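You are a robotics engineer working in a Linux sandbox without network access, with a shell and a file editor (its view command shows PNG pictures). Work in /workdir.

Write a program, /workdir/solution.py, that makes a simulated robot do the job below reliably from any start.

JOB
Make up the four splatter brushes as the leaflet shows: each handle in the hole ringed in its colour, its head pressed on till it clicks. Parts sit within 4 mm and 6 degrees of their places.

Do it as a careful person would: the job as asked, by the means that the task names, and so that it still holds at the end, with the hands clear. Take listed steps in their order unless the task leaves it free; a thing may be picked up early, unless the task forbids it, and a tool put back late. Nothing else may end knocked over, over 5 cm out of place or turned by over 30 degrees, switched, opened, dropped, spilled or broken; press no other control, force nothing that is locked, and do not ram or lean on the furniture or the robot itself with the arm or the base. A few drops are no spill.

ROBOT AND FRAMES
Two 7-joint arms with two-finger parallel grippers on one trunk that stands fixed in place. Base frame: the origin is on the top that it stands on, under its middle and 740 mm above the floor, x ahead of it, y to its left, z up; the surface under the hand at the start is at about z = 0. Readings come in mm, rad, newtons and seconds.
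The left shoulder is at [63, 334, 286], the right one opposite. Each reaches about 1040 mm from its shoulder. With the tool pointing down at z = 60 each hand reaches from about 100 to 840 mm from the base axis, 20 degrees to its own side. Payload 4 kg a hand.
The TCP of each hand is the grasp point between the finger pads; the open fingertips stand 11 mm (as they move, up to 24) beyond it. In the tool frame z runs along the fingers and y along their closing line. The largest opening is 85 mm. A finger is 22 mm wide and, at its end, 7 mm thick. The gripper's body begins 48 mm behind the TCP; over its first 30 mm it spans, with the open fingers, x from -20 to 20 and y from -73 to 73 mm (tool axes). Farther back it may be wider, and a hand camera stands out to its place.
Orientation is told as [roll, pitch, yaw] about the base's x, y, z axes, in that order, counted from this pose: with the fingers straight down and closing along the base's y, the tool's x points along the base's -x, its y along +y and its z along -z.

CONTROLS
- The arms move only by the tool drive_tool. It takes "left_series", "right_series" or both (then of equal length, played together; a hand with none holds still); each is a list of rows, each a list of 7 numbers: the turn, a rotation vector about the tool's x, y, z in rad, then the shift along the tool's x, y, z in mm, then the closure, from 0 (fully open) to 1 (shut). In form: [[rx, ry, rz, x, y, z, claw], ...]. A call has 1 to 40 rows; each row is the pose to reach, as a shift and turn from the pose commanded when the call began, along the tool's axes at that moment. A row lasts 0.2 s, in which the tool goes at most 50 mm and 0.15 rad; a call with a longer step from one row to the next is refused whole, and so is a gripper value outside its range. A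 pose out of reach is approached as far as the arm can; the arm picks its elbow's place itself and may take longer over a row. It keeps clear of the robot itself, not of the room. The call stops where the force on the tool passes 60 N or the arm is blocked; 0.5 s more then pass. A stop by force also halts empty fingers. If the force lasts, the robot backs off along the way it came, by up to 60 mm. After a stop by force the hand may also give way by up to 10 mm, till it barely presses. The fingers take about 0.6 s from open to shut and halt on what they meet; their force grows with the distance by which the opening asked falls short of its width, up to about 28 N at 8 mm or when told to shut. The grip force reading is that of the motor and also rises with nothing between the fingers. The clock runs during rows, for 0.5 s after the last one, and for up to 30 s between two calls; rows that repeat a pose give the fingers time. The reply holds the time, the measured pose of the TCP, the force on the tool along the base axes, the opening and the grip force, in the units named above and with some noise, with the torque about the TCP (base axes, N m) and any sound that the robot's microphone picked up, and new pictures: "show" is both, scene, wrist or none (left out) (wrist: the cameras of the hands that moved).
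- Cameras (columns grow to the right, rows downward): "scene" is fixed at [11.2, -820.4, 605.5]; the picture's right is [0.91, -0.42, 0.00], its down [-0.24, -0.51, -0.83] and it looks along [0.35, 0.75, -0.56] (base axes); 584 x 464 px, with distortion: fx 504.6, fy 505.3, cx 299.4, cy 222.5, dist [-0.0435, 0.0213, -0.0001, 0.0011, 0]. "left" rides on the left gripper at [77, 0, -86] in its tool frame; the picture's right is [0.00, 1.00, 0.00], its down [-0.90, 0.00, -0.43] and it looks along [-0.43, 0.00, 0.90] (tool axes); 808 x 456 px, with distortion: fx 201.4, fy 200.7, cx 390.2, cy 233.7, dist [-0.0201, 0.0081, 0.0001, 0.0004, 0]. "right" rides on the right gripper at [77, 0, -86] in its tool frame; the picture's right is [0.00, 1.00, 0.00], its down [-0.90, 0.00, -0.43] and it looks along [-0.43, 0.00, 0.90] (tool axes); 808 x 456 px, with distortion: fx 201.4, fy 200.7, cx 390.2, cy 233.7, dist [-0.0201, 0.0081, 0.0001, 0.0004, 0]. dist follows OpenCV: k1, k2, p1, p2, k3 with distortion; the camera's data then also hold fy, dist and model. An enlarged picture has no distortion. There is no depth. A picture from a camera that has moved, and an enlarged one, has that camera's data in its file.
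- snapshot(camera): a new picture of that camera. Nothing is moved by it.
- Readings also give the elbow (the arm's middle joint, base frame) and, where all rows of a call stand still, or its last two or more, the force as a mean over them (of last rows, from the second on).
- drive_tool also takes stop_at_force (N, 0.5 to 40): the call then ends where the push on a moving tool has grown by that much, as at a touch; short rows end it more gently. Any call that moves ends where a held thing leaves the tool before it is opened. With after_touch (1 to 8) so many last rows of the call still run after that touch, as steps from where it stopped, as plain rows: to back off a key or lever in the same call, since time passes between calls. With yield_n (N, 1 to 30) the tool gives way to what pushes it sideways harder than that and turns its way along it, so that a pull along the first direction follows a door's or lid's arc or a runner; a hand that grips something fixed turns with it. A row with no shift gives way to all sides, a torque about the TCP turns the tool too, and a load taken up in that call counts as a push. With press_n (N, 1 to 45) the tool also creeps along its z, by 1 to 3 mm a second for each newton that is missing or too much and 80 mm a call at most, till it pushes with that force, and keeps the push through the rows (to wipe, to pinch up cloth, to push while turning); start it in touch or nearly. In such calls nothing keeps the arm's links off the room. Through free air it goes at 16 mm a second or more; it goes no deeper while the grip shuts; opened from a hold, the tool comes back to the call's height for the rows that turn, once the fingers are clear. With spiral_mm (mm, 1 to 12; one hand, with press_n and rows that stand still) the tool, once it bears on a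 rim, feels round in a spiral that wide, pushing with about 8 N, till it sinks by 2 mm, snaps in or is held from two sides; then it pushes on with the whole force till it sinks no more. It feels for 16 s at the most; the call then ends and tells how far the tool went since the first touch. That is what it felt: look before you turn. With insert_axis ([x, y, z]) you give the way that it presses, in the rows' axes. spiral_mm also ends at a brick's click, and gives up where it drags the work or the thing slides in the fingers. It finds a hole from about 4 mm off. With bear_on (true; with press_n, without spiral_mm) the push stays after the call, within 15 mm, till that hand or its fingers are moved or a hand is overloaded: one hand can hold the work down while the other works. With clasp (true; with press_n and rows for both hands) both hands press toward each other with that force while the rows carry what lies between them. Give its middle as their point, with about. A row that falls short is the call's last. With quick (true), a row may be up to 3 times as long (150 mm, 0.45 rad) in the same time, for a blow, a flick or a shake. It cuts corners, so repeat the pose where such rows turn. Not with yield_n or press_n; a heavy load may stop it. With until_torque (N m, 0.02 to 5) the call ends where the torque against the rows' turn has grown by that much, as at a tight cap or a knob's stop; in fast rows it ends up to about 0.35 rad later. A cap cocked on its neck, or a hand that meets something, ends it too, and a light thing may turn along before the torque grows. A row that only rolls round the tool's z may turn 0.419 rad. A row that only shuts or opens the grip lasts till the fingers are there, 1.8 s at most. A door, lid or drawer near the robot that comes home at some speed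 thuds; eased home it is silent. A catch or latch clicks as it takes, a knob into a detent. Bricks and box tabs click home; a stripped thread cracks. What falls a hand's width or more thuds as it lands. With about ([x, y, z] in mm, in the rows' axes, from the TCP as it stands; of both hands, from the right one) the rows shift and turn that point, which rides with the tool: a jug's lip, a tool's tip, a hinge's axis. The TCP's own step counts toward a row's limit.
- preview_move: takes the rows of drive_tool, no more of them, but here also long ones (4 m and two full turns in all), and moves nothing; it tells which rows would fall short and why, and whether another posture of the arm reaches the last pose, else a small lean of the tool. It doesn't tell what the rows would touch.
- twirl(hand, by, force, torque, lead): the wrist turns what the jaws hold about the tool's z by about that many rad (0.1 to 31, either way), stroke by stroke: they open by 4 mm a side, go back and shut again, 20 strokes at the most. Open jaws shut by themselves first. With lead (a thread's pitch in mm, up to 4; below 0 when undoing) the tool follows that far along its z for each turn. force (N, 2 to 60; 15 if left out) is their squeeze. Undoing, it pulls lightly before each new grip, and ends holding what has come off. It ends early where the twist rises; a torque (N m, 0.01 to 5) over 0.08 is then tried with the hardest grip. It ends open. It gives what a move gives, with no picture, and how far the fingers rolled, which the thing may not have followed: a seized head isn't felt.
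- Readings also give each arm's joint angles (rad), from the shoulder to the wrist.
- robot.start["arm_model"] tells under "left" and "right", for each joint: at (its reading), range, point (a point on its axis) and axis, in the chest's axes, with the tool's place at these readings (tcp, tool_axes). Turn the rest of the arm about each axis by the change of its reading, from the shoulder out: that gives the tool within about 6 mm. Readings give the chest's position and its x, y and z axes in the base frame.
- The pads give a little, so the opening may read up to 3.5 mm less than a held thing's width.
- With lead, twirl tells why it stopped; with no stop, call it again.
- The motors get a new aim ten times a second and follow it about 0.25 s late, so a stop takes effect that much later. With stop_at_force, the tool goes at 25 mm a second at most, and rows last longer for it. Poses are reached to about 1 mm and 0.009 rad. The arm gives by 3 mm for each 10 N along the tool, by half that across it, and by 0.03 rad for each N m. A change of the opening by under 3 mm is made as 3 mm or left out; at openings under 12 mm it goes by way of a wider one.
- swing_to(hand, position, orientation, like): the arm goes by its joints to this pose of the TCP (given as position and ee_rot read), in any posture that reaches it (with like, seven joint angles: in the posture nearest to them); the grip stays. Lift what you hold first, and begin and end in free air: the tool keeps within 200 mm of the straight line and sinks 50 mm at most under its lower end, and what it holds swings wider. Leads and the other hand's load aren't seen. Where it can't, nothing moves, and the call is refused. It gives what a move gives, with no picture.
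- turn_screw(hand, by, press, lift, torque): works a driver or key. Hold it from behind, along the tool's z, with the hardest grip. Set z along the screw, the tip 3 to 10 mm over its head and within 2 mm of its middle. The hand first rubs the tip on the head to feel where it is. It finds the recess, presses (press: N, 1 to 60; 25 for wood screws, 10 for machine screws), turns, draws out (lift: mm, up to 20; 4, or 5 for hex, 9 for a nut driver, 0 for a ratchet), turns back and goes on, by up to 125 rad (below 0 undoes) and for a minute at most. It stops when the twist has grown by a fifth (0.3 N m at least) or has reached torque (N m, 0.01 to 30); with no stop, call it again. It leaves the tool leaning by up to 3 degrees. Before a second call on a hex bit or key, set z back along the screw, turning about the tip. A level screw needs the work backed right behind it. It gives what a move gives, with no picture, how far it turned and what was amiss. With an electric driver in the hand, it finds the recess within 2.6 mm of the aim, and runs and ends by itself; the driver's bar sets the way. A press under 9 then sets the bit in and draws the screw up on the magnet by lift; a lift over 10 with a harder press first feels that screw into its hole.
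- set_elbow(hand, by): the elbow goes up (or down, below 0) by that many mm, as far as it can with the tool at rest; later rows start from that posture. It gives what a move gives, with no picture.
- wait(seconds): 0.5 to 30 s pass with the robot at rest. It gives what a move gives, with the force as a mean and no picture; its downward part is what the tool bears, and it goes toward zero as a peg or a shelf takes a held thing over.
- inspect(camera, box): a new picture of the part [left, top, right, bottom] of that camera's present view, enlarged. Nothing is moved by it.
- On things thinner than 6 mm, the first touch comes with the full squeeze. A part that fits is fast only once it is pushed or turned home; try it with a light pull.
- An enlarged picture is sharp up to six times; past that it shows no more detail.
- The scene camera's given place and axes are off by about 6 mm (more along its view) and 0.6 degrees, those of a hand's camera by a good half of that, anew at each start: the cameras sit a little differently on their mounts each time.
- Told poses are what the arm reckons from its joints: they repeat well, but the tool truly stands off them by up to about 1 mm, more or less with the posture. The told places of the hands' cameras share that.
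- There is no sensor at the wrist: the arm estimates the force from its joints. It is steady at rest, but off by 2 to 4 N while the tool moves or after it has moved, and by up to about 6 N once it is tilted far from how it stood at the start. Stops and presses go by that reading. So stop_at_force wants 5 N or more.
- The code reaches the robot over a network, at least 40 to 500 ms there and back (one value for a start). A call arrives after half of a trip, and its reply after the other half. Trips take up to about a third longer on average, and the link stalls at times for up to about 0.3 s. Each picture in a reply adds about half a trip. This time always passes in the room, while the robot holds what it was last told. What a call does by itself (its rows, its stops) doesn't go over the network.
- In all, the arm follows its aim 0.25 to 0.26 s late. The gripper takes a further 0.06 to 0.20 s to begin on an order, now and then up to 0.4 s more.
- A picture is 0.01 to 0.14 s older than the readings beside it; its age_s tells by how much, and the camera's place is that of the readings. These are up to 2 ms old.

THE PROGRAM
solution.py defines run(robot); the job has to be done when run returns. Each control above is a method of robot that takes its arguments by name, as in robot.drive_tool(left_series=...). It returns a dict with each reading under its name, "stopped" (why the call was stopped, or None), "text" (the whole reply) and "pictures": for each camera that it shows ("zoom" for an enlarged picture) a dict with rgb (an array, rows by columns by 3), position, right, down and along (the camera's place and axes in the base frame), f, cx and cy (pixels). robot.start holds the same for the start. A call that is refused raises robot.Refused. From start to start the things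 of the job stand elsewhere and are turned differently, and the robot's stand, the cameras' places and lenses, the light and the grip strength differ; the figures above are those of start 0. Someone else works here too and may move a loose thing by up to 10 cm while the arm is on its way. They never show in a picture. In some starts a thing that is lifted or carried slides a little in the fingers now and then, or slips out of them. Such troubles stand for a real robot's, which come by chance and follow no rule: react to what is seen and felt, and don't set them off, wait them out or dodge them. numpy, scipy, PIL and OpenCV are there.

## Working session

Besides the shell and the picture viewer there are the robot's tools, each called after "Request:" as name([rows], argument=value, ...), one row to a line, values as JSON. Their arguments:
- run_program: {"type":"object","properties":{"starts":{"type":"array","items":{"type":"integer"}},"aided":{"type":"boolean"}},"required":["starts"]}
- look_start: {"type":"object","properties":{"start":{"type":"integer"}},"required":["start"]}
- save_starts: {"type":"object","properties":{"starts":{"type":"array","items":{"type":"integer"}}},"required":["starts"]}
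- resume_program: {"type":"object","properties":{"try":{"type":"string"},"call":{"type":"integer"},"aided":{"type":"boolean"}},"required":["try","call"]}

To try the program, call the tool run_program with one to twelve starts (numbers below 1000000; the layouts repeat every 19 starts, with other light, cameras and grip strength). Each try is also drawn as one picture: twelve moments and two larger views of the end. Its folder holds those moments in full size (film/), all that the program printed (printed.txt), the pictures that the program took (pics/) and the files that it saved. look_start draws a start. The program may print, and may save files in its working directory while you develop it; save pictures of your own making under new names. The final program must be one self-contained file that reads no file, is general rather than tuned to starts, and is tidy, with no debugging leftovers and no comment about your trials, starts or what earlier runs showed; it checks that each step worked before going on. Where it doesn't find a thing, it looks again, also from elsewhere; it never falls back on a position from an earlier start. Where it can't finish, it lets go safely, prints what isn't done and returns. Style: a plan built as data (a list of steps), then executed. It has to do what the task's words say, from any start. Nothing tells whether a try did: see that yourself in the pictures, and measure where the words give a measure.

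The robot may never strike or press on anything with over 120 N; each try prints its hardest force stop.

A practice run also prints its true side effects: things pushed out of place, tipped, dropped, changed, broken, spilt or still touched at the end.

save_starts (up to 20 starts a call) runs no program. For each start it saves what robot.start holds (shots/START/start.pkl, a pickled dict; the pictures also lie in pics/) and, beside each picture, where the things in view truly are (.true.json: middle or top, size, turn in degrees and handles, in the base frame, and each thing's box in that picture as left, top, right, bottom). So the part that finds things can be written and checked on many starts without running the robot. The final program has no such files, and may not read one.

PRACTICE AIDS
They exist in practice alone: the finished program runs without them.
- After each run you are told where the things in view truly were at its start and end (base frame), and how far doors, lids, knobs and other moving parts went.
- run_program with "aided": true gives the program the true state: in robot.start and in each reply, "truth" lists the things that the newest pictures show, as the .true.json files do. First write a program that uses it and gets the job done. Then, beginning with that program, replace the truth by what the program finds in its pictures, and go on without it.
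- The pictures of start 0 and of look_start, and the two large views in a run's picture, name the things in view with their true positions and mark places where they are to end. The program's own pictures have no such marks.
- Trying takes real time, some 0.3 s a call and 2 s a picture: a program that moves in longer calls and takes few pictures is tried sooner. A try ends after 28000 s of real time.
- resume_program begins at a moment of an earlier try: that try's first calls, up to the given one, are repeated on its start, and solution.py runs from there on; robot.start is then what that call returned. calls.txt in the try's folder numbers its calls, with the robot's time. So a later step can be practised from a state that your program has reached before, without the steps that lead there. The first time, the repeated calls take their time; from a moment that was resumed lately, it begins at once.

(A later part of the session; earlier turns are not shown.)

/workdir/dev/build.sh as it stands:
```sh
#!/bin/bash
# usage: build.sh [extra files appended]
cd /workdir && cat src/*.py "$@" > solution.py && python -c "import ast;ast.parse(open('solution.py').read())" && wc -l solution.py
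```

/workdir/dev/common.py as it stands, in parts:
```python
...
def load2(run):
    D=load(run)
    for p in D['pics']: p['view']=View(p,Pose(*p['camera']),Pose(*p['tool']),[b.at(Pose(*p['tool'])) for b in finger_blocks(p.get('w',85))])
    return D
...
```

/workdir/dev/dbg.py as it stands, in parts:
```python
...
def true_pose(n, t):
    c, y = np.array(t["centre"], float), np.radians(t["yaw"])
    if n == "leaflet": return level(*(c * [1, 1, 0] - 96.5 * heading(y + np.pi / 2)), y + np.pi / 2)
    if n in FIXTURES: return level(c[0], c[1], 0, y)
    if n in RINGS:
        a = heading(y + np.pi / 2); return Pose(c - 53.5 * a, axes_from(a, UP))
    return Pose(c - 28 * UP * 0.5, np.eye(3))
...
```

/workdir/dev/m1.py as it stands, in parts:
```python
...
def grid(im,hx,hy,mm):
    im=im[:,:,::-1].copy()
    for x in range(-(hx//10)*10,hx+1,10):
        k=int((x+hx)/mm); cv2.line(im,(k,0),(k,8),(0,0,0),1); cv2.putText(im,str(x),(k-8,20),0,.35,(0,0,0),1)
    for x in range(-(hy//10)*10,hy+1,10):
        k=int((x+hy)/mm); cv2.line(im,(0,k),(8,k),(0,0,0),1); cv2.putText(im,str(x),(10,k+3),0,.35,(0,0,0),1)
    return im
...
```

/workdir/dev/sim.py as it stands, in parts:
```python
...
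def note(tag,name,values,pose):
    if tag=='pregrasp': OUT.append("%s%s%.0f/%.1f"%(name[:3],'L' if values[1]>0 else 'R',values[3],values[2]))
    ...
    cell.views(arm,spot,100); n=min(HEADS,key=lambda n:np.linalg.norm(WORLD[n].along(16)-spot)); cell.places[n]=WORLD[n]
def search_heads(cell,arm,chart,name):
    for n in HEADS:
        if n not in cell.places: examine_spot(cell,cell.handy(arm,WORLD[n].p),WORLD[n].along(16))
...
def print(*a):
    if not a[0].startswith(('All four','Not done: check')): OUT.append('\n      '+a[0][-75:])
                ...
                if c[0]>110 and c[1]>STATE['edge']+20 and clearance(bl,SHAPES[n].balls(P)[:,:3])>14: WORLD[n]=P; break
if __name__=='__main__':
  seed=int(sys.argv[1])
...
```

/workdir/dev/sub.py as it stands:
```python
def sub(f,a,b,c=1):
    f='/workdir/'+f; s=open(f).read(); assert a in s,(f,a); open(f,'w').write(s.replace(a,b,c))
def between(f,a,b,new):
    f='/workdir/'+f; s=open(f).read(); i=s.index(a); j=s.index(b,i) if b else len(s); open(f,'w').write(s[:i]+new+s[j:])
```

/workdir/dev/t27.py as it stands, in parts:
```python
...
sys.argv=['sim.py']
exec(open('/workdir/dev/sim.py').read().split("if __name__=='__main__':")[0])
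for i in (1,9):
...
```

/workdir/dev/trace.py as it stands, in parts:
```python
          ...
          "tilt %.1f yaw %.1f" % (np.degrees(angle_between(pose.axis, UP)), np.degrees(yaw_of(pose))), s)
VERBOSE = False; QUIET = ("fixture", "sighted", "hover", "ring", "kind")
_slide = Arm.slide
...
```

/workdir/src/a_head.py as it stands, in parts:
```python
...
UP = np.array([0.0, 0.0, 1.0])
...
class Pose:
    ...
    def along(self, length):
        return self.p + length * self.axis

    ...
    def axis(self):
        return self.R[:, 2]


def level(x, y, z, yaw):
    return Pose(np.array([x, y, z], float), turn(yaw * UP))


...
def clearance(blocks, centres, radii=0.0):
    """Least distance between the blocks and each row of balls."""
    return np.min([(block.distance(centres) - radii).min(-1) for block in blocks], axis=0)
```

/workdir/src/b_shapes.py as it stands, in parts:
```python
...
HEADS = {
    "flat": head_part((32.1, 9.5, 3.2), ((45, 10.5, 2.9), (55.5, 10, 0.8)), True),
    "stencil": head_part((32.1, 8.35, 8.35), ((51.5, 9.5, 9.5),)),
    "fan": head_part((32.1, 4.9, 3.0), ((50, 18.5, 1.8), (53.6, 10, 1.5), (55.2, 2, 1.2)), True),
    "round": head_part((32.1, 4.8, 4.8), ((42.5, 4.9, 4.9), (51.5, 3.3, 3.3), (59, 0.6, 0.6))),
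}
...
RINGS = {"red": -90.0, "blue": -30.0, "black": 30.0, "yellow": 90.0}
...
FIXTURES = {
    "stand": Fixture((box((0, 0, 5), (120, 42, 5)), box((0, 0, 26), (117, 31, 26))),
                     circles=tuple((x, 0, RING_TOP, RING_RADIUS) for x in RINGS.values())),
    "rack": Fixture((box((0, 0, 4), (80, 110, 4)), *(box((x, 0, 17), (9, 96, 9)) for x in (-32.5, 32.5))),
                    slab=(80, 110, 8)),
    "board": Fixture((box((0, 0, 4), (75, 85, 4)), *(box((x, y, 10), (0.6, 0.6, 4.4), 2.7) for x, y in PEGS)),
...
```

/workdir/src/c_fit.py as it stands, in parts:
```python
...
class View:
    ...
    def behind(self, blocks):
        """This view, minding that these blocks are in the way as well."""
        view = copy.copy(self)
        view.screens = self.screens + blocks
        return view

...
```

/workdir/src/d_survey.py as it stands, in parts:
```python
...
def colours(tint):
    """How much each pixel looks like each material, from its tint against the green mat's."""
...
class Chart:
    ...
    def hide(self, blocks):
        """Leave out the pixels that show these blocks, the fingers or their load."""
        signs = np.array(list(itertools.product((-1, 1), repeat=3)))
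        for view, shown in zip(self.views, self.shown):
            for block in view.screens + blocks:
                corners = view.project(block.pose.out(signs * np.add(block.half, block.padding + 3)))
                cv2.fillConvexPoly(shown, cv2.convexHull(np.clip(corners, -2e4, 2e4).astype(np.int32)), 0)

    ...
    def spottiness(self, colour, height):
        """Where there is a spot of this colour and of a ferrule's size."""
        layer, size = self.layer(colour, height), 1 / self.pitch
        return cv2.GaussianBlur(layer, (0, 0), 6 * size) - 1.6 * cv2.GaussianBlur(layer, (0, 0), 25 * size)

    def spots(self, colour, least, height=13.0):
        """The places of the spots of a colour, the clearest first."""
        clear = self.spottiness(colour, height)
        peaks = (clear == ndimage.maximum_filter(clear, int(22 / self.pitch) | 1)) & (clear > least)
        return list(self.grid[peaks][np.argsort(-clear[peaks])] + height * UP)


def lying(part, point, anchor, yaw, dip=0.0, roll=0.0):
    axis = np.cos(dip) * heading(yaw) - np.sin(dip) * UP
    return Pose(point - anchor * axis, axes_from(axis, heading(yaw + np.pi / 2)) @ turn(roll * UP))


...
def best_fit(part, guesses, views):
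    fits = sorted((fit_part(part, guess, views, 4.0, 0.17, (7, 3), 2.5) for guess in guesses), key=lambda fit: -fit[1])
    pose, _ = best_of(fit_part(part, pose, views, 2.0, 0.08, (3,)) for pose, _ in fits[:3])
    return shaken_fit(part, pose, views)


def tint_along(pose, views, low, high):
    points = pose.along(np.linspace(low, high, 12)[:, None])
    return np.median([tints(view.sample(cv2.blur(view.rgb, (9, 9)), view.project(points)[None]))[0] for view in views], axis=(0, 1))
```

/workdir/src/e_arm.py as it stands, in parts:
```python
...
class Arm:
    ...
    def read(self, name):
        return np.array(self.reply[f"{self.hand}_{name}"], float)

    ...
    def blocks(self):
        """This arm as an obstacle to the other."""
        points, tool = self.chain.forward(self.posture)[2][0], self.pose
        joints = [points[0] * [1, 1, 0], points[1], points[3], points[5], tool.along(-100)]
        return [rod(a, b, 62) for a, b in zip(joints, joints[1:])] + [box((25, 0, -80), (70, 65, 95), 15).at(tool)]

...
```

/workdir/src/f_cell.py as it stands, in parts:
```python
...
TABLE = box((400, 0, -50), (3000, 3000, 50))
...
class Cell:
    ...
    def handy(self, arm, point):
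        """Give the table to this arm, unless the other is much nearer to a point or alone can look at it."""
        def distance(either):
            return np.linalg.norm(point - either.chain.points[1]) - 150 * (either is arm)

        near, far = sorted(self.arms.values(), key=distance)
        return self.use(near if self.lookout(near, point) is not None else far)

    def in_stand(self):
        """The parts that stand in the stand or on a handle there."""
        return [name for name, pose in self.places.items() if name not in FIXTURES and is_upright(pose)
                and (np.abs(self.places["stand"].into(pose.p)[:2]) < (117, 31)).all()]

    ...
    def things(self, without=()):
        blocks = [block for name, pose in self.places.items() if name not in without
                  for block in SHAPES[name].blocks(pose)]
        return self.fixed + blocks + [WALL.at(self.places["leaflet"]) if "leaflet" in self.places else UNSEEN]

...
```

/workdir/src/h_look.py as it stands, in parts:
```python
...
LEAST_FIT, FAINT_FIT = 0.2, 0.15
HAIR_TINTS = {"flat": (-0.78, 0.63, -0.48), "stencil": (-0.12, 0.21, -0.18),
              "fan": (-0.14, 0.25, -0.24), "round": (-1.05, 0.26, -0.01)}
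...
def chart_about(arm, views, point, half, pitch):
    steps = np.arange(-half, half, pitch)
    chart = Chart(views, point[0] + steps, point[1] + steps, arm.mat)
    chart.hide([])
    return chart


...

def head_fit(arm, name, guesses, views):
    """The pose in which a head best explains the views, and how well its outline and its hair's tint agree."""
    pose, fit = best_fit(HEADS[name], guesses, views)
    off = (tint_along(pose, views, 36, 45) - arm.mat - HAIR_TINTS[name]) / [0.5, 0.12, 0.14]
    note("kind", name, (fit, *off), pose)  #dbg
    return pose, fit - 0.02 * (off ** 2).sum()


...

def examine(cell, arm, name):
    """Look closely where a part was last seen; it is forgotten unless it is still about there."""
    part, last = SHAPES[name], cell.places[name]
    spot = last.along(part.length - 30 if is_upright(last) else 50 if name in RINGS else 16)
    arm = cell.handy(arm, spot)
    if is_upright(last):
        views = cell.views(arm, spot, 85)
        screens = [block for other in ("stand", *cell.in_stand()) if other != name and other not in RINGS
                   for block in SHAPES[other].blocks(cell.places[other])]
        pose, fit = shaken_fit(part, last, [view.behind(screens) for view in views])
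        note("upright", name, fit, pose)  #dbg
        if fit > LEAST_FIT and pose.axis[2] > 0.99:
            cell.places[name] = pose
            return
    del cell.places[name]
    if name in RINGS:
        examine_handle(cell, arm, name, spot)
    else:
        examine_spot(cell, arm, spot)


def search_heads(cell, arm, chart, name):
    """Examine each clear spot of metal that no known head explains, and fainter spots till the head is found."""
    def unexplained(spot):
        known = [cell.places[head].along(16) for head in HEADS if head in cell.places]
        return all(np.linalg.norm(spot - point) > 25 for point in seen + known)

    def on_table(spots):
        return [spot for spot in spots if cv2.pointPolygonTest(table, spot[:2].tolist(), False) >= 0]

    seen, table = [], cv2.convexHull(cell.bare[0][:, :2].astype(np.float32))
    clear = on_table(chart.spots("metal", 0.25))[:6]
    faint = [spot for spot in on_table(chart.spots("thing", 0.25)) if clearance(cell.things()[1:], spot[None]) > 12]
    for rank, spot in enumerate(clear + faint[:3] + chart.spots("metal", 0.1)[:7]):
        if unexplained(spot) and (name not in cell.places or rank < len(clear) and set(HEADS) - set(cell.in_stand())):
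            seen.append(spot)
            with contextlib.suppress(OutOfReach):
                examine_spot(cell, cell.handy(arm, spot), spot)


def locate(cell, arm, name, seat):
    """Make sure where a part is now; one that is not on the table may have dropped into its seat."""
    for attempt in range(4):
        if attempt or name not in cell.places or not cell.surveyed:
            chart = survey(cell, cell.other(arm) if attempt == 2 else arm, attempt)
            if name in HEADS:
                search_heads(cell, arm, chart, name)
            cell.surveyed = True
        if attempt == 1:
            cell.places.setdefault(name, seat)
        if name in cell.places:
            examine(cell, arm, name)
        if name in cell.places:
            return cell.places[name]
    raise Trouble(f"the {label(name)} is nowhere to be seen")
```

```bash
cd /workdir && cat > /tmp/e1.py <<'EOF'
exec(open('/workdir/dev/sub.py').read())
f='src/h_look.py'
between(f,'def head_fit(','def examine(cell','''def head_fit(arm, name, ferrule, spot, views):
    """The pose about a ferrule in which a head best explains the views, and how well its outline and hair agree."""
    guesses = [lying(HEADS[name], ferrule, 16, yaw, 0.15) for yaw in np.arange(12) * np.pi / 6]
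    guesses += [level(*point[:2], 0, yaw) for point in (ferrule, spot) for yaw in (0, np.pi / 2)]
    pose, fit = best_fit(HEADS[name], guesses, views)
    off = (tint_along(pose, views, 36, 45) - arm.mat - HAIR_TINTS[name]) / [0.5, 0.12, 0.14]
    note("kind", name, (fit, *off), pose)  #dbg
    return pose, fit - 0.02 * (off ** 2).sum()


def shiniest(chart, spot):
    """The place near a spot that looks most like a ferrule, and how much."""
    off = np.linalg.norm((chart.grid - spot)[..., :2], axis=-1)
    near = (off < 33) * np.exp(-0.5 * (off / 35) ** 2)
    shine, height = max(((near * chart.spottiness("metal", height), height) for height in (9, 17, 33, 61)),
                        key=lambda found: found[0].max())
    return chart.grid.reshape(-1, 3)[shine.argmax()] + height * UP, shine.max()


def examine_spot(cell, arm, spot):
    """Look closely at a spot, and note which heads are there and how they lie."""
    views = cell.views(arm, spot, 100)
    chart, kinds = chart_about(arm, views, spot, 51, 1.5), [name for name in HEADS if name not in cell.in_stand()]
    for least_shine in (-np.inf, 0.12, 0.12, 0.12)[:len(kinds)]:
        ferrule, shine = shiniest(chart, spot)
        note("shine", "flat", shine, level(*ferrule, 0))  #dbg
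        if shine < least_shine:
            return
        fits = {name: head_fit(arm, name, ferrule, spot, views) for name in kinds}
        name = max(kinds, key=lambda name: fits[name][1])
        pose, fit = fits[name]
        note("spot", name, [fit[1] for fit in fits.values()], pose)  #dbg
        if fit < LEAST_FIT or clearance([TABLE, *FIXTURES["stand"].blocks(cell.places["stand"])], pose.along(16)[None]) < 3:
            return
        cell.places[name] = pose
        kinds.remove(name)
        chart.hide(HEADS[name].blocks(pose))
        views = [view.behind(HEADS[name].blocks(pose)) for view in views]


''')
between(f,'def search_heads(','def locate(','''def search_heads(cell, arm, chart, name, afresh):
    """Examine each clear spot of metal that no known head explains, and fainter spots till the head is found."""
    def on_table(spots):
        return [spot for spot in spots if cv2.pointPolygonTest(table, spot[:2].tolist(), False) >= 0]

    table = cv2.convexHull(cell.bare[0][:, :2].astype(np.float32))
    seen = [cell.places[head].along(16) for head in HEADS if head in cell.places and not afresh]
    clear = on_table(chart.spots("metal", 0.4))[:6]
    faint = [spot for spot in on_table(chart.spots("thing", 0.25)) if clearance(cell.things()[1:], spot[None]) > 12]
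    for rank, spot in enumerate(clear + on_table(chart.spots("metal", 0.25))[:7] + faint[:3] + chart.spots("metal", 0.1)[:9]):
        wanted = name not in cell.places or rank < len(clear) and set(HEADS) - set(cell.in_stand())
        if wanted and all(np.linalg.norm(spot - point) > 25 for point in seen):
            seen.append(spot)
            with contextlib.suppress(OutOfReach):
                examine_spot(cell, cell.handy(arm, spot), spot)


''')
sub(f,'search_heads(cell, arm, chart, name)\n','search_heads(cell, arm, chart, name, afresh=attempt > 0)\n')
sub('dev/sim.py','def search_heads(cell,arm,chart,name):','def search_heads(cell,arm,chart,name,afresh):')
sub('dev/trace.py','"ring", "kind")','"ring", "kind", "shine")')
EOF
python /tmp/e1.py; cd dev; cat > t29.py <<'EOF'
# replay examine_spot on recorded views
from common import *
import types
def replay(run,only=None):
    D=load2(run); P=D['pics']; done=set()
    for nt in D['notes']:
        k=nt['pic']
        if nt['tag']!='spot' or k in done or only and k not in only: continue
        done.add(k)
        V=[p['view'] for p in P[k-2:k+1]]; T=P[k]['truth']
        tool=V[0].tool; ray=V[0].camera.out(np.r_[(np.array(V[0].rgb.shape[1::-1])/2-V[0].centre)/V[0].f,1])-V[0].camera.p
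        spot=V[0].camera.p+ray*(13-V[0].camera.p[2])/ray[2]
        mounted=[n for n in HEADS if T[n]['centre'][2]>130]
        cell=types.SimpleNamespace(views=lambda *a:V,in_stand=lambda:mounted,places={'stand':true_pose('stand',T['stand'])})
        out=[]
        def note_(tag,name,values,pose):
            if tag=='shine': out.append('sh%.2f'%values)
            if tag=='spot': out.append('%s %s e%.1f'%(name,np.sort(values)[::-1][:2],np.linalg.norm(pose.along(HEADS[name].length/2)-T[name]['centre'])))
        globals()['note']=note_
        examine_spot(cell,types.SimpleNamespace(mat=P[k]['mat']),spot)
        print(run,k,*out,list(cell.places)[1:],flush=True)
if __name__=='__main__':
    a=sys.argv[1:]
    if len(a)>1 and a[1].isdigit(): replay(a[0],list(map(int,a[1:])))
    else:
        for r in a: replay(r)
EOF
export OMP_NUM_THREADS=1; (python t29.py 036_start65 48 51 54 57 60 83 86 89 92 95 101 124 142 160 177 231 > /tmp/o1.txt & python t29.py 036_start58 > /tmp/o2.txt; wait); cat /tmp/o1.txt /tmp/o2.txt
```

```text
Traceback (most recent call last):
  File "/workdir/dev/t29.py", line 26, in <module>
    for r in a: replay(r)
                ~~~~~~^^^
  File "/workdir/dev/t29.py", line 20, in replay
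    examine_spot(cell,types.SimpleNamespace(mat=P[k]['mat']),spot)
    ~~~~~~~~~~~~^^^^^^^^^^^^^^^^^^^^^^^^^^^^^^^^^^^^^^^^^^^^^^^^^^
  File "<string>", line 1239, in examine_spot
NameError: name 'note' is not defined. Did you mean: 'None'?
Traceback (most recent call last):
  File "/workdir/dev/t29.py", line 24, in <module>
    if len(a)>1 and a[1].isdigit(): replay(a[0],list(map(int,a[1:])))
                                    ~~~~~~^^^^^^^^^^^^^^^^^^^^^^^^^^^
  File "/workdir/dev/t29.py", line 20, in replay
    examine_spot(cell,types.SimpleNamespace(mat=P[k]['mat']),spot)
    ~~~~~~~~~~~~^^^^^^^^^^^^^^^^^^^^^^^^^^^^^^^^^^^^^^^^^^^^^^^^^^
  File "<string>", line 1239, in examine_spot
NameError: name 'note' is not defined. Did you mean: 'None'?
```

```bash
cd /workdir/dev && sed -i "s/globals()\['note'\]=note_/examine_spot.__globals__['note']=note_/" t29.py; export OMP_NUM_THREADS=1; (python t29.py 036_start65 48 51 54 57 60 83 86 89 92 95 101 124 142 160 177 231 > /tmp/o1.txt & python t29.py 036_start58 > /tmp/o2.txt; wait); cat /tmp/o1.txt /tmp/o2.txt
```

```text
036_start58 51 sh0.58 round [0.31 0.1 ] e1.4 sh0.13 stencil [ 0.02 -0.03] e166.9 ['round']
036_start58 54 sh0.56 stencil [0.3 0.2] e0.4 sh0.11 ['stencil']
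036_start58 57 sh0.53 fan [0.35 0.28] e0.5 sh0.05 ['fan']
036_start58 60 sh0.56 flat [0.43 0.03] e0.7 sh0.01 ['flat']
036_start58 63 sh0.57 flat [0.4  0.08] e1.0 sh0.01 ['flat']
036_start58 70 sh0.57 flat [0.33 0.02] e0.6 sh0.00 ['flat']
036_start58 73 sh0.01 stencil [0.06 0.01] e247.0 []
036_start58 76 sh0.58 flat [0.36 0.05] e0.3 sh0.00 ['flat']
036_start58 83 sh0.59 flat [0.38 0.09] e0.7 sh0.03 ['flat']
036_start58 86 sh0.59 flat [0.4  0.07] e1.1 sh0.11 ['flat']
036_start58 99 sh0.57 stencil [0.33 0.25] e1.0 sh0.11 ['stencil']
036_start58 104 sh0.58 stencil [0.37 0.25] e0.6 sh0.00 ['stencil']
036_start58 117 sh0.54 fan [0.39 0.21] e0.8 sh0.08 ['fan']
036_start58 122 sh0.58 fan [0.37 0.19] e1.0 sh0.00 ['fan']
036_start58 128 sh0.07 fan [0.21 0.13] e1.1 sh0.01 ['fan']
036_start58 138 sh0.03 fan [ 0.05 -0.03] e251.1 []
036_start58 141 sh0.07 fan [0.22 0.13] e1.0 sh0.00 ['fan']
036_start58 152 sh0.58 round [0.35] e0.4 ['round']
036_start58 159 sh0.58 round [0.32] e1.2 ['round']
036_start58 162 sh0.05 round [0.01] e116.1 []
036_start58 165 sh0.58 round [0.3] e1.8 ['round']
```

```bash
cd /workdir/dev && cat /tmp/o1.txt; export OMP_NUM_THREADS=1; python t29.py 036_start65 48 60 83 86 89 92 95 101 124 142 160 177 231; sed -n '/flat/,$p' ../runs/036_start58/log.txt | grep -v slide | cut -c1-200 | sed -n '38,90p'
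```

```text
036_start65 48 sh0.57 fan [0.38 0.27] e1.4 sh0.05 ['fan']
036_start65 60 sh0.04 stencil [0.13 0.1 ] e215.0 []
036_start65 83 sh0.39 stencil [0.34 0.25] e0.4 sh0.35 fan [0.24 0.12] e1.2 sh0.24 round [-0.01] e230.4 ['stencil', 'fan']
036_start65 86 sh0.00 stencil [0.19 0.18] e327.3 []
036_start65 89 sh0.08 fan [-0.05 -0.21] e264.1 []
036_start65 92 sh0.07 stencil [ 0.08 -0.52] e337.3 []
036_start65 95 sh0.05 stencil [0.21 0.07] e374.3 []
036_start65 101 sh0.39 stencil [0.37 0.26] e0.6 sh0.36 fan [0.33 0.27] e1.2 sh0.21 round [0.02] e236.3 ['stencil', 'fan']
036_start65 124 sh0.40 stencil [0.37 0.25] e0.5 sh0.36 fan [0.34 0.28] e1.0 sh0.24 round [0.04] e234.8 ['stencil', 'fan']
036_start65 142 sh0.39 stencil [0.38 0.27] e0.7 sh0.37 fan [0.33 0.26] e1.3 sh0.21 round [0.02] e236.1 ['stencil', 'fan']
036_start65 160 sh0.39 stencil [0.34 0.23] e0.6 sh0.36 round [0.09 0.06] e222.7 ['stencil']
036_start65 177 sh0.39 stencil [0.29 0.22] e0.9 sh0.36 fan [0.23 0.1 ] e0.5 sh0.24 round [-0.] e235.2 ['stencil', 'fan']
036_start65 231 sh0.06 stencil [0.19 0.16] e414.7 []
[409 p104 1362s] spot stencil [0.37 0.23 0.13] at [376.4 -25.6   8.9] tilt 90.4 yaw 5.1 err [ 0.4  0.4 -0.1] true tilt 91 yaw -85.0
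[413 p105 1382s] pregrasp stencil [ 0.26 -1.    0.   60.   -0.07  0.05 -0.21] at [376.4 -25.4   8.9] tilt 90.4 yaw 5.2 err [ 0.4  0.6 -0.1] true tilt 91 yaw -85.0
[415 p105 1388s] shut stencil [18.1 -1.4 -0.9  3. ] at [376.4 -25.4   8.9] tilt 90.4 yaw 5.2 err [ 0.4  0.6 -0.1] true tilt 90 yaw 4.0
[420 p106 1407s] gauge stencil [ 0.31 -0.81 -0.06  2.76  1.15] at [ 501.  -294.5   73.3] tilt 1.2 yaw -180.0 err [-0.   0.5 -3.7] true tilt 2 yaw -99.0
[422 p106 1415s] down stencil [-2.74 -3.9  -0.6   3.4 ] at [ 501.8 -296.2   23. ] tilt 0.1 yaw -179.9 err [-0.2  0.8 -3. ] true tilt 1 yaw -99.0
[436 p109 1450s] upright stencil 0.23 at [ 500.8 -297.3   25.7] tilt 0.9 yaw -179.9 err [-0.2 -0.3 -0.3] true tilt 0 yaw -99.0
[439 p110 1461s] pregrasp stencil [ 0.26 -1.    0.    0.   -0.42 -0.08  0.  ] at [ 501.2 -297.2   25.7] tilt 0.9 yaw -179.8 err [ 0.2 -0.2 -0.3] true tilt 0 yaw -99.0
[441 p110 1467s] shut stencil [18.1  0.5 -2.2  1.1] at [ 501.2 -297.2   25.7] tilt 0.9 yaw -179.8 err [ 1.2 -0.2 -0.3] true tilt 1 yaw -99.0
[446 p111 1483s] gauge stencil [ 0.4  -0.02  0.14 -0.53 -0.04] at [216.9  75.8 173. ] tilt 0.3 yaw 125.3 err [-0.1 -0.2 -1. ] true tilt 1 yaw -154.0
[446 p111 1483s] spigot blue [ 0.25  0.25 -0.09  0.03] at [217.4  76.5  72.9] tilt 0.8 yaw 79.3 err [ 0.4 -1.5 -1.1] true tilt 0 yaw -19.0
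[448 p111 1489s] mount stencil [ 5.26  0.7  -2.4   2.4 ] at [217.2  77.3 145.6] tilt 0.3 yaw 125.4 err [ 0.2 -0.7 -0.4] true tilt 1 yaw -154.0
[452 p111 1497s] press stencil [ 1.   4.  18.1 -0.5 -0.8  9.8] at [217.7  77.8 140.5] tilt 0.4 yaw 125.3 err [ 0.7 -0.2 -0.5] true tilt 1 yaw -155.0
[465 p114 1528s] upright stencil 0.25 at [217.2  77.6 140. ] tilt 0.6 yaw 125.3 err [ 0.2  0.6 -1. ] true tilt 1 yaw -155.0
[472 p117 1551s] spot fan [0.39 0.21] at [ 200.4 -173.4   12.8] tilt 108.9 yaw -40.6 err [ 0.4  0.6 -0.2] true tilt 109 yaw -39.0
[476 p118 1574s] pregrasp fan [  0.37  -1.     8.3  125.    -0.28   0.22   0.17] at [ 200.  -173.3   12.9] tilt 108.9 yaw -40.8 err [ 0.   0.7 -0.1] true tilt 109 yaw -39.0
[478 p118 1580s] shut fan [17.2  1.6 -1.6  2.3] at [ 200.  -173.3   12.9] tilt 108.9 yaw -40.8 err [ 0.  -0.3 -1.1] true tilt 108 yaw -42.0
[483 p119 1593s] gauge fan [ 0.33 -0.48  0.07 -0.22  1.52] at [ 431.3 -333.1   60.5] tilt 88.8 yaw -140.7 err [ 0.3 -1.1  0.5] true tilt 89 yaw -142.0
[485 p119 1601s] down fan [-0.98 -0.7  -0.7   2.8 ] at [ 430.  -331.9    8.4] tilt 89.8 yaw -141.1 err [-0.   0.1 -0.6] true tilt 90 yaw -142.0
[496 p122 1631s] spot fan [0.37 0.19] at [ 425.6 -333.7    7.2] tilt 96.0 yaw -146.0 err [ 0.6 -0.7  0.2] true tilt 96 yaw -146.0
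[499 p123 1646s] pregrasp fan [ 0.25 -1.    0.8  60.    0.07  0.03  0.56] at [ 425.3 -333.2    7.2] tilt 96.0 yaw -146.1 err [ 0.3 -0.2  0.2] true tilt 96 yaw -146.0
[501 p123 1651s] shut fan [16.8 -2.4 -2.8  0.9] at [ 425.3 -333.2    7.2] tilt 96.0 yaw -146.1 err [ 0.3 -0.2 -0.8] true tilt 95 yaw -146.0
   swing 504 right [ 498.   -383.21  114.04] [ 0.8   0.9   0.46  1.9   0.83  0.93 -2.52] dq 1.25
   STOPPED 504 swing_to stopped (right hand): the held thing left the tool; the commanded pose is now the measured one
Trouble while trying to press the fan head onto the black handle: the swing was stopped: stopped (right hand): the held thing left the tool; the commanded pose is now the measured one
[514 p125 1693s] follow stand [0.38 0.38 0.47] at [199.4 101.3   0.1] tilt 0.0 yaw 125.6 err [-0.6  0.3] true tilt 0 yaw 126.0
[522 p128 1720s] spot fan [0.21 0.13] at [ 478.5 -418.4   27.2] tilt 0.5 yaw -122.1 err [ 0.5 -0.4 -0.8] true tilt 0 yaw 54.0
[528 p131 1742s] upright fan 0.26 at [ 478.6 -418.3   26.7] tilt 0.9 yaw -126.5 err [ 0.6 -0.3 -1.3] true tilt 0 yaw 54.0
[531 p132 1752s] pregrasp fan [ 0.26 -1.    0.    0.    0.52 -0.08  0.05] at [ 478.3 -418.7   26.7] tilt 0.9 yaw -126.5 err [ 0.3 -0.7 -1.3] true tilt 0 yaw 54.0
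[533 p132 1758s] shut fan [ 4.1 -1.3 -0.6  1.6] at [ 478.3 -418.7   26.7] tilt 0.9 yaw -126.5 err [ 0.3 -0.7 -1.3] true tilt 0 yaw 54.0
   STOPPED 537 swing_to stopped (right hand): the held thing left the tool; the commanded pose is now the measured one
Trouble while trying to press the fan head onto the black handle: the swing was stopped: stopped (right hand): the held thing left the tool; the commanded pose is now the measured one
[545 p135 1796s] follow stand [0.37 0.37 0.49] at [199.8 100.9   0.1] tilt 0.0 yaw 125.7 err [-0.2 -0.1] true tilt 0 yaw 126.0
[552 p138 1822s] spot round [0.02 0.02] at [ 528.4 -203.3   61.4] tilt 108.2 yaw -85.4 err [114.4  10.7  54.4] true tilt 99 yaw -168.0
[560 p141 1848s] spot fan [0.22 0.13] at [358.4  -0.7  27.1] tilt 0.9 yaw 110.4 err [ 0.4  0.3 -0.9] true tilt 0 yaw 109.0
[567 p144 1871s] upright fan 0.24 at [358.8  -0.7  26.8] tilt 0.3 yaw 113.0 err [ 0.8  0.3 -1.2] true tilt 0 yaw 109.0
[571 p145 1888s] pregrasp fan [ 0.29 -1.    0.    0.   -0.1   0.21  0.03] at [358.7  -0.8  26.8] tilt 0.3 yaw 112.8 err [ 0.7  0.2 -1.2] true tilt 0 yaw 109.0
[573 p145 1894s] shut fan [ 4.1 -0.5 -1.5  0.4] at [358.7  -0.8  26.8] tilt 0.3 yaw 112.8 err [ 0.7  0.2 -1.2] true tilt 0 yaw 113.0
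[578 p146 1906s] gauge fan [ 0.34  0.37 -0.82  0.96 -0.05] at [182.7 125.2 174. ] tilt 0.9 yaw 125.1 err [0.7 0.2 0. ] true tilt 2 yaw 125.0
[578 p146 1906s] spigot black [0.31 0.16 0.17 0.02] at [182.9 126.   73.4] tilt 0.6 yaw -54.7 err [ 0.9 -0.  -0.6] true tilt 0 yaw -152.0
[580 p146 1913s] mount fan [ 5.12 -0.6  -1.4   1.1 ] at [182.2 126.4 147.7] tilt 0.3 yaw 125.2 err [ 0.2  0.4 -0.3] true tilt 1 yaw 125.0
[585 p146 1922s] press fan [ 1.   5.   3.6 -0.2 -1.9 10.6] at [183.5 127.6 142.5] tilt 0.6 yaw 125.2 err [ 0.5  0.6 -0.5] true tilt 1 yaw 125.0
[602 p149 1971s] upright fan 0.25 at [182.3 125.4 142.3] tilt 0.1 yaw 130.1 err [ 0.3 -0.6 -0.7] true tilt 0 yaw 125.0
[614 p152 2006s] spot round [0.35] at [ 414.1 -213.9    6.6] tilt 99.0 yaw 2.8 err [ 0.1  0.1 -0.4] true tilt 99 yaw -168.0
[617 p153 2020s] pregrasp round [ 0.28 -1.    0.8  60.    0.05  0.08  0.97] at [ 414.2 -214.8    6.5] tilt 99.0 yaw 2.9 err [ 0.2 -0.8 -0.5] true tilt 99 yaw -168.0
[619 p153 2025s] shut round [16.4 -2.  -1.2  2.8] at [ 414.2 -214.8    6.5] tilt 99.0 yaw 2.9 err [ 0.2 -0.8 -0.5] true tilt 99 yaw -168.0
   STOPPED 620 drive_tool stopped in row 8 (right hand): the held thing left the tool; the commanded pose is now the measured one
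Trouble while trying to press the round head onto the yellow handle: the right hand was stopped: stopped in row 8 (right hand): the held thing left the tool; the commanded pose is now the measured one
[631 p156 2068s] follow stand [0.39 0.39 0.65] at [199.2 101.4   0. ] tilt 0.0 yaw 125.6 err [-0.8  0.4] true tilt 0 yaw 126.0
[640 p159 2097s] spot round [0.33] at [ 413.7 -215.9    5.9] tilt 98.9 yaw 2.6 err [-0.3  0.1 -1.1] true tilt 99 yaw -169.0
[649 p162 2124s] spot round [-0.03] at [ 503.2 -208.    60.6] tilt 89.0 yaw -0.6 err [89.2  8.  53.6] true tilt 99 yaw -169.0
[656 p165 2146s] spot round [0.3] at [ 413.7 -216.2    5.2] tilt 98.5 yaw 2.8 err [-0.3 -0.2 -1.8] true tilt 99 yaw -169.0
[659 p166 2157s] pregrasp round [ 0.19 -1.    1.7  60.   -0.02  0.03 -1.03] at [ 413.6 -215.2    5.4] tilt 98.5 yaw 2.7 err [-0.4  0.8 -1.6] true tilt 99 yaw -169.0
[661 p166 2163s] shut round [16.4 -1.8 -0.3  3.4] at [ 413.6 -215.2    5.4] tilt 98.5 yaw 2.7 err [ 0.6 -0.2 -2.6] true tilt 93 yaw -175.0
```

```bash
cd /workdir && cat > /tmp/e1.py <<'EOF'
exec(open('/workdir/dev/sub.py').read())
f='src/h_look.py'
sub(f,'''clearance([TABLE, *FIXTURES["stand"].blocks(cell.places["stand"])], pose.along(16)[None]) < 3''','''clearance(solids, pose.along(16)[None]) < 3''')
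sub(f,'''    for least_shine in (-np.inf, 0.12, 0.12, 0.12)[:len(kinds)]:''','''    solids = cell.things(without=("rack", "board", *HEADS, *RINGS))
    for least_shine in (-np.inf, 0.16, 0.16, 0.16)[:len(kinds)]:''')
sub('dev/t29.py',"in_stand=lambda:mounted,","in_stand=lambda:mounted,things=lambda without:[TABLE,*FIXTURES['stand'].blocks(true_pose('stand',T['stand']))],")
sub('dev/t29.py',"            if tag=='spot': ","            if tag=='spot': out.append('metal %.2f up %.1f'%(colours(tint_along(pose,V,4,18)-P[k]['mat'])['metal'],pose.axis[2]))\n            if tag=='spot': ")
EOF
python /tmp/e1.py; cd dev; export OMP_NUM_THREADS=1;  (python t29.py 036_start65 48 60 83 86 89 92 95 104 107 110 113 119 127 130 133 136 231 > /tmp/o1.txt & python t29.py 036_start58 51 54 73 128 138 141 152 162 165 > /tmp/o2.txt; python t29.py 036_start62 >> /tmp/o2.txt; wait); cat /tmp/o1.txt /tmp/o2.txt
```

```text
036_start58 51 sh0.58 metal 1.00 up -0.1 round [0.31 0.1 ] e1.4 sh0.13 ['round']
036_start58 54 sh0.56 metal 1.00 up -0.0 stencil [0.3 0.2] e0.4 sh0.11 ['stencil']
036_start58 73 sh0.01 metal 1.00 up -0.2 stencil [0.06 0.01] e247.0 []
036_start58 128 sh0.07 metal 0.17 up 1.0 fan [0.21 0.13] e1.1 sh0.01 ['fan']
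036_start58 138 sh0.03 metal 0.89 up -0.2 fan [ 0.05 -0.03] e251.1 []
036_start58 141 sh0.07 metal 0.00 up 1.0 fan [0.22 0.13] e1.0 sh0.00 ['fan']
036_start58 152 sh0.58 metal 1.00 up -0.2 round [0.35] e0.4 ['round']
036_start58 162 sh0.05 metal 1.00 up -0.1 round [0.01] e116.1 []
036_start58 165 sh0.58 metal 1.00 up -0.1 round [0.3] e1.8 ['round']
036_start62 49 sh0.57 metal 1.00 up -0.2 flat [0.44 0.05] e0.5 sh0.04 ['flat']
036_start62 52 sh0.58 metal 1.00 up 0.0 stencil [0.35 0.27] e0.9 sh0.01 ['stencil']
036_start62 55 sh0.57 metal 1.00 up 0.1 round [0.41 0.23] e0.2 sh0.00 ['round']
036_start62 58 sh0.51 metal 1.00 up -0.4 fan [0.44 0.31] e0.8 sh0.02 ['fan']
036_start62 61 sh0.58 metal 1.00 up -0.2 flat [0.4  0.03] e0.4 sh0.01 ['flat']
036_start62 74 sh0.57 metal 1.00 up 0.0 stencil [0.37 0.29] e1.0 sh0.01 ['stencil']
036_start62 87 sh0.55 metal 1.00 up -0.4 fan [0.48 0.31] e0.5 sh0.03 ['fan']
036_start62 94 sh0.56 metal 1.00 up -0.0 fan [0.43 0.27] e0.9 sh0.10 ['fan']
036_start62 97 sh0.04 metal 0.30 up -0.3 fan [ 0.08 -1.01] e435.7 []
036_start62 100 sh0.06 metal 0.20 up 0.0 fan [0.13 0.  ] e408.0 []
036_start62 103 sh0.57 metal 1.00 up -0.0 fan [0.41 0.25] e0.7 sh0.13 ['fan']
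036_start62 108 sh0.57 metal 1.00 up -0.1 fan [0.33 0.17] e0.8 sh0.00 ['fan']
036_start62 115 sh0.57 metal 1.00 up -0.1 fan [0.34 0.17] e0.6 sh0.00 ['fan']
036_start62 118 sh0.57 metal 1.00 up -0.1 fan [0.35 0.18] e0.4 sh-0.00 ['fan']
036_start62 131 sh0.56 metal 1.00 up 0.1 round [0.48] e0.4 ['round']
036_start62 144 sh0.03 metal 0.00 up 1.0 round [0.35] e0.6 ['round']
```

```bash
cd /workdir && sed -n '/^def head_fit/,/^def examine(/p' src/h_look.py; cd dev; export OMP_NUM_THREADS=1; timeout 550 python t29.py 036_start65 60 83 86 89 92 95 104 107 110 113 119 127 130 133 136 231
```

```text
def head_fit(arm, name, ferrule, spot, views):
    """The pose about a ferrule in which a head best explains the views, and how well its outline and hair agree."""
    guesses = [lying(HEADS[name], ferrule, 16, yaw, 0.15) for yaw in np.arange(12) * np.pi / 6]
    guesses += [level(*point[:2], 0, yaw) for point in (ferrule, spot) for yaw in (0, np.pi / 2)]
    pose, fit = best_fit(HEADS[name], guesses, views)
    off = (tint_along(pose, views, 36, 45) - arm.mat - HAIR_TINTS[name]) / [0.5, 0.12, 0.14]
    note("kind", name, (fit, *off), pose)  #dbg
    return pose, fit - 0.02 * (off ** 2).sum()


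def shiniest(chart, spot):
    """The place near a spot that looks most like a ferrule, and how much."""
    off = np.linalg.norm((chart.grid - spot)[..., :2], axis=-1)
    near = (off < 33) * np.exp(-0.5 * (off / 35) ** 2)
    shine, height = max(((near * chart.spottiness("metal", height), height) for height in (9, 17, 33, 61)),
                        key=lambda found: found[0].max())
    return chart.grid.reshape(-1, 3)[shine.argmax()] + height * UP, shine.max()


def examine_spot(cell, arm, spot):
    """Look closely at a spot, and note which heads are there and how they lie."""
    views = cell.views(arm, spot, 100)
    chart, kinds = chart_about(arm, views, spot, 51, 1.5), [name for name in HEADS if name not in cell.in_stand()]
    solids = cell.things(without=("rack", "board", *HEADS, *RINGS))
    for least_shine in (-np.inf, 0.16, 0.16, 0.16)[:len(kinds)]:
        ferrule, shine = shiniest(chart, spot)
        note("shine", "flat", shine, level(*ferrule, 0))  #dbg
        if shine < least_shine:
            return
        fits = {name: head_fit(arm, name, ferrule, spot, views) for name in kinds}
        name = max(kinds, key=lambda name: fits[name][1])
        pose, fit = fits[name]
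        note("spot", name, [fit[1] for fit in fits.values()], pose)  #dbg
        if fit < LEAST_FIT or clearance(solids, pose.along(16)[None]) < 3:
            return
        cell.places[name] = pose
        kinds.remove(name)
        chart.hide(HEADS[name].blocks(pose))
        views = [view.behind(HEADS[name].blocks(pose)) for view in views]


def examine(cell, arm, name):
036_start65 60 sh0.04 metal 0.47 up -0.2 stencil [0.13 0.1 ] e215.0 []
036_start65 83 sh0.39 metal 1.00 up 0.0 stencil [0.34 0.25] e0.4 sh0.35 metal 1.00 up 0.0 fan [0.24 0.12] e1.2 sh0.24 metal 1.00 up 1.0 round [-0.01] e230.4 ['stencil', 'fan']
036_start65 86 sh0.00 metal 1.00 up -0.1 stencil [0.19 0.18] e327.3 []
036_start65 89 sh0.08 metal 0.60 up -0.1 fan [-0.05 -0.21] e264.1 []
036_start65 92 sh0.07 metal 0.00 up 1.0 stencil [ 0.08 -0.52] e337.3 []
036_start65 95 sh0.05 metal 0.14 up -0.0 stencil [0.21 0.07] e374.3 []
036_start65 104 sh0.05 metal 0.06 up -0.3 fan [0.13 0.1 ] e331.2 []
036_start65 107 sh0.09 metal 0.00 up 1.0 stencil [ 0.11 -0.05] e313.8 []
036_start65 110 sh0.09 metal 0.00 up 1.0 stencil [ 0.04 -0.49] e337.7 []
036_start65 113 sh0.05 metal 0.00 up -0.1 fan [0.16 0.14] e367.6 []
036_start65 119 sh0.19 metal 0.14 up -0.2 stencil [-0.11 -0.18] e310.7 []
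036_start65 127 sh0.11 metal 0.29 up 1.0 fan [0.11 0.05] e337.9 []
036_start65 130 sh0.10 metal 0.00 up 1.0 fan [0.12 0.11] e269.2 []
036_start65 133 sh0.10 metal 0.00 up -0.1 fan [ 0.11 -0.76] e285.3 []
036_start65 136 sh0.08 metal 0.00 up -0.1 stencil [0.15 0.1 ] e412.3 []
036_start65 231 sh0.06 metal 0.14 up -0.0 stencil [0.19 0.16] e414.7 []
```

```bash
cd /workdir && bash dev/build.sh dev/trace.py
```

```text
1813 solution.py
```

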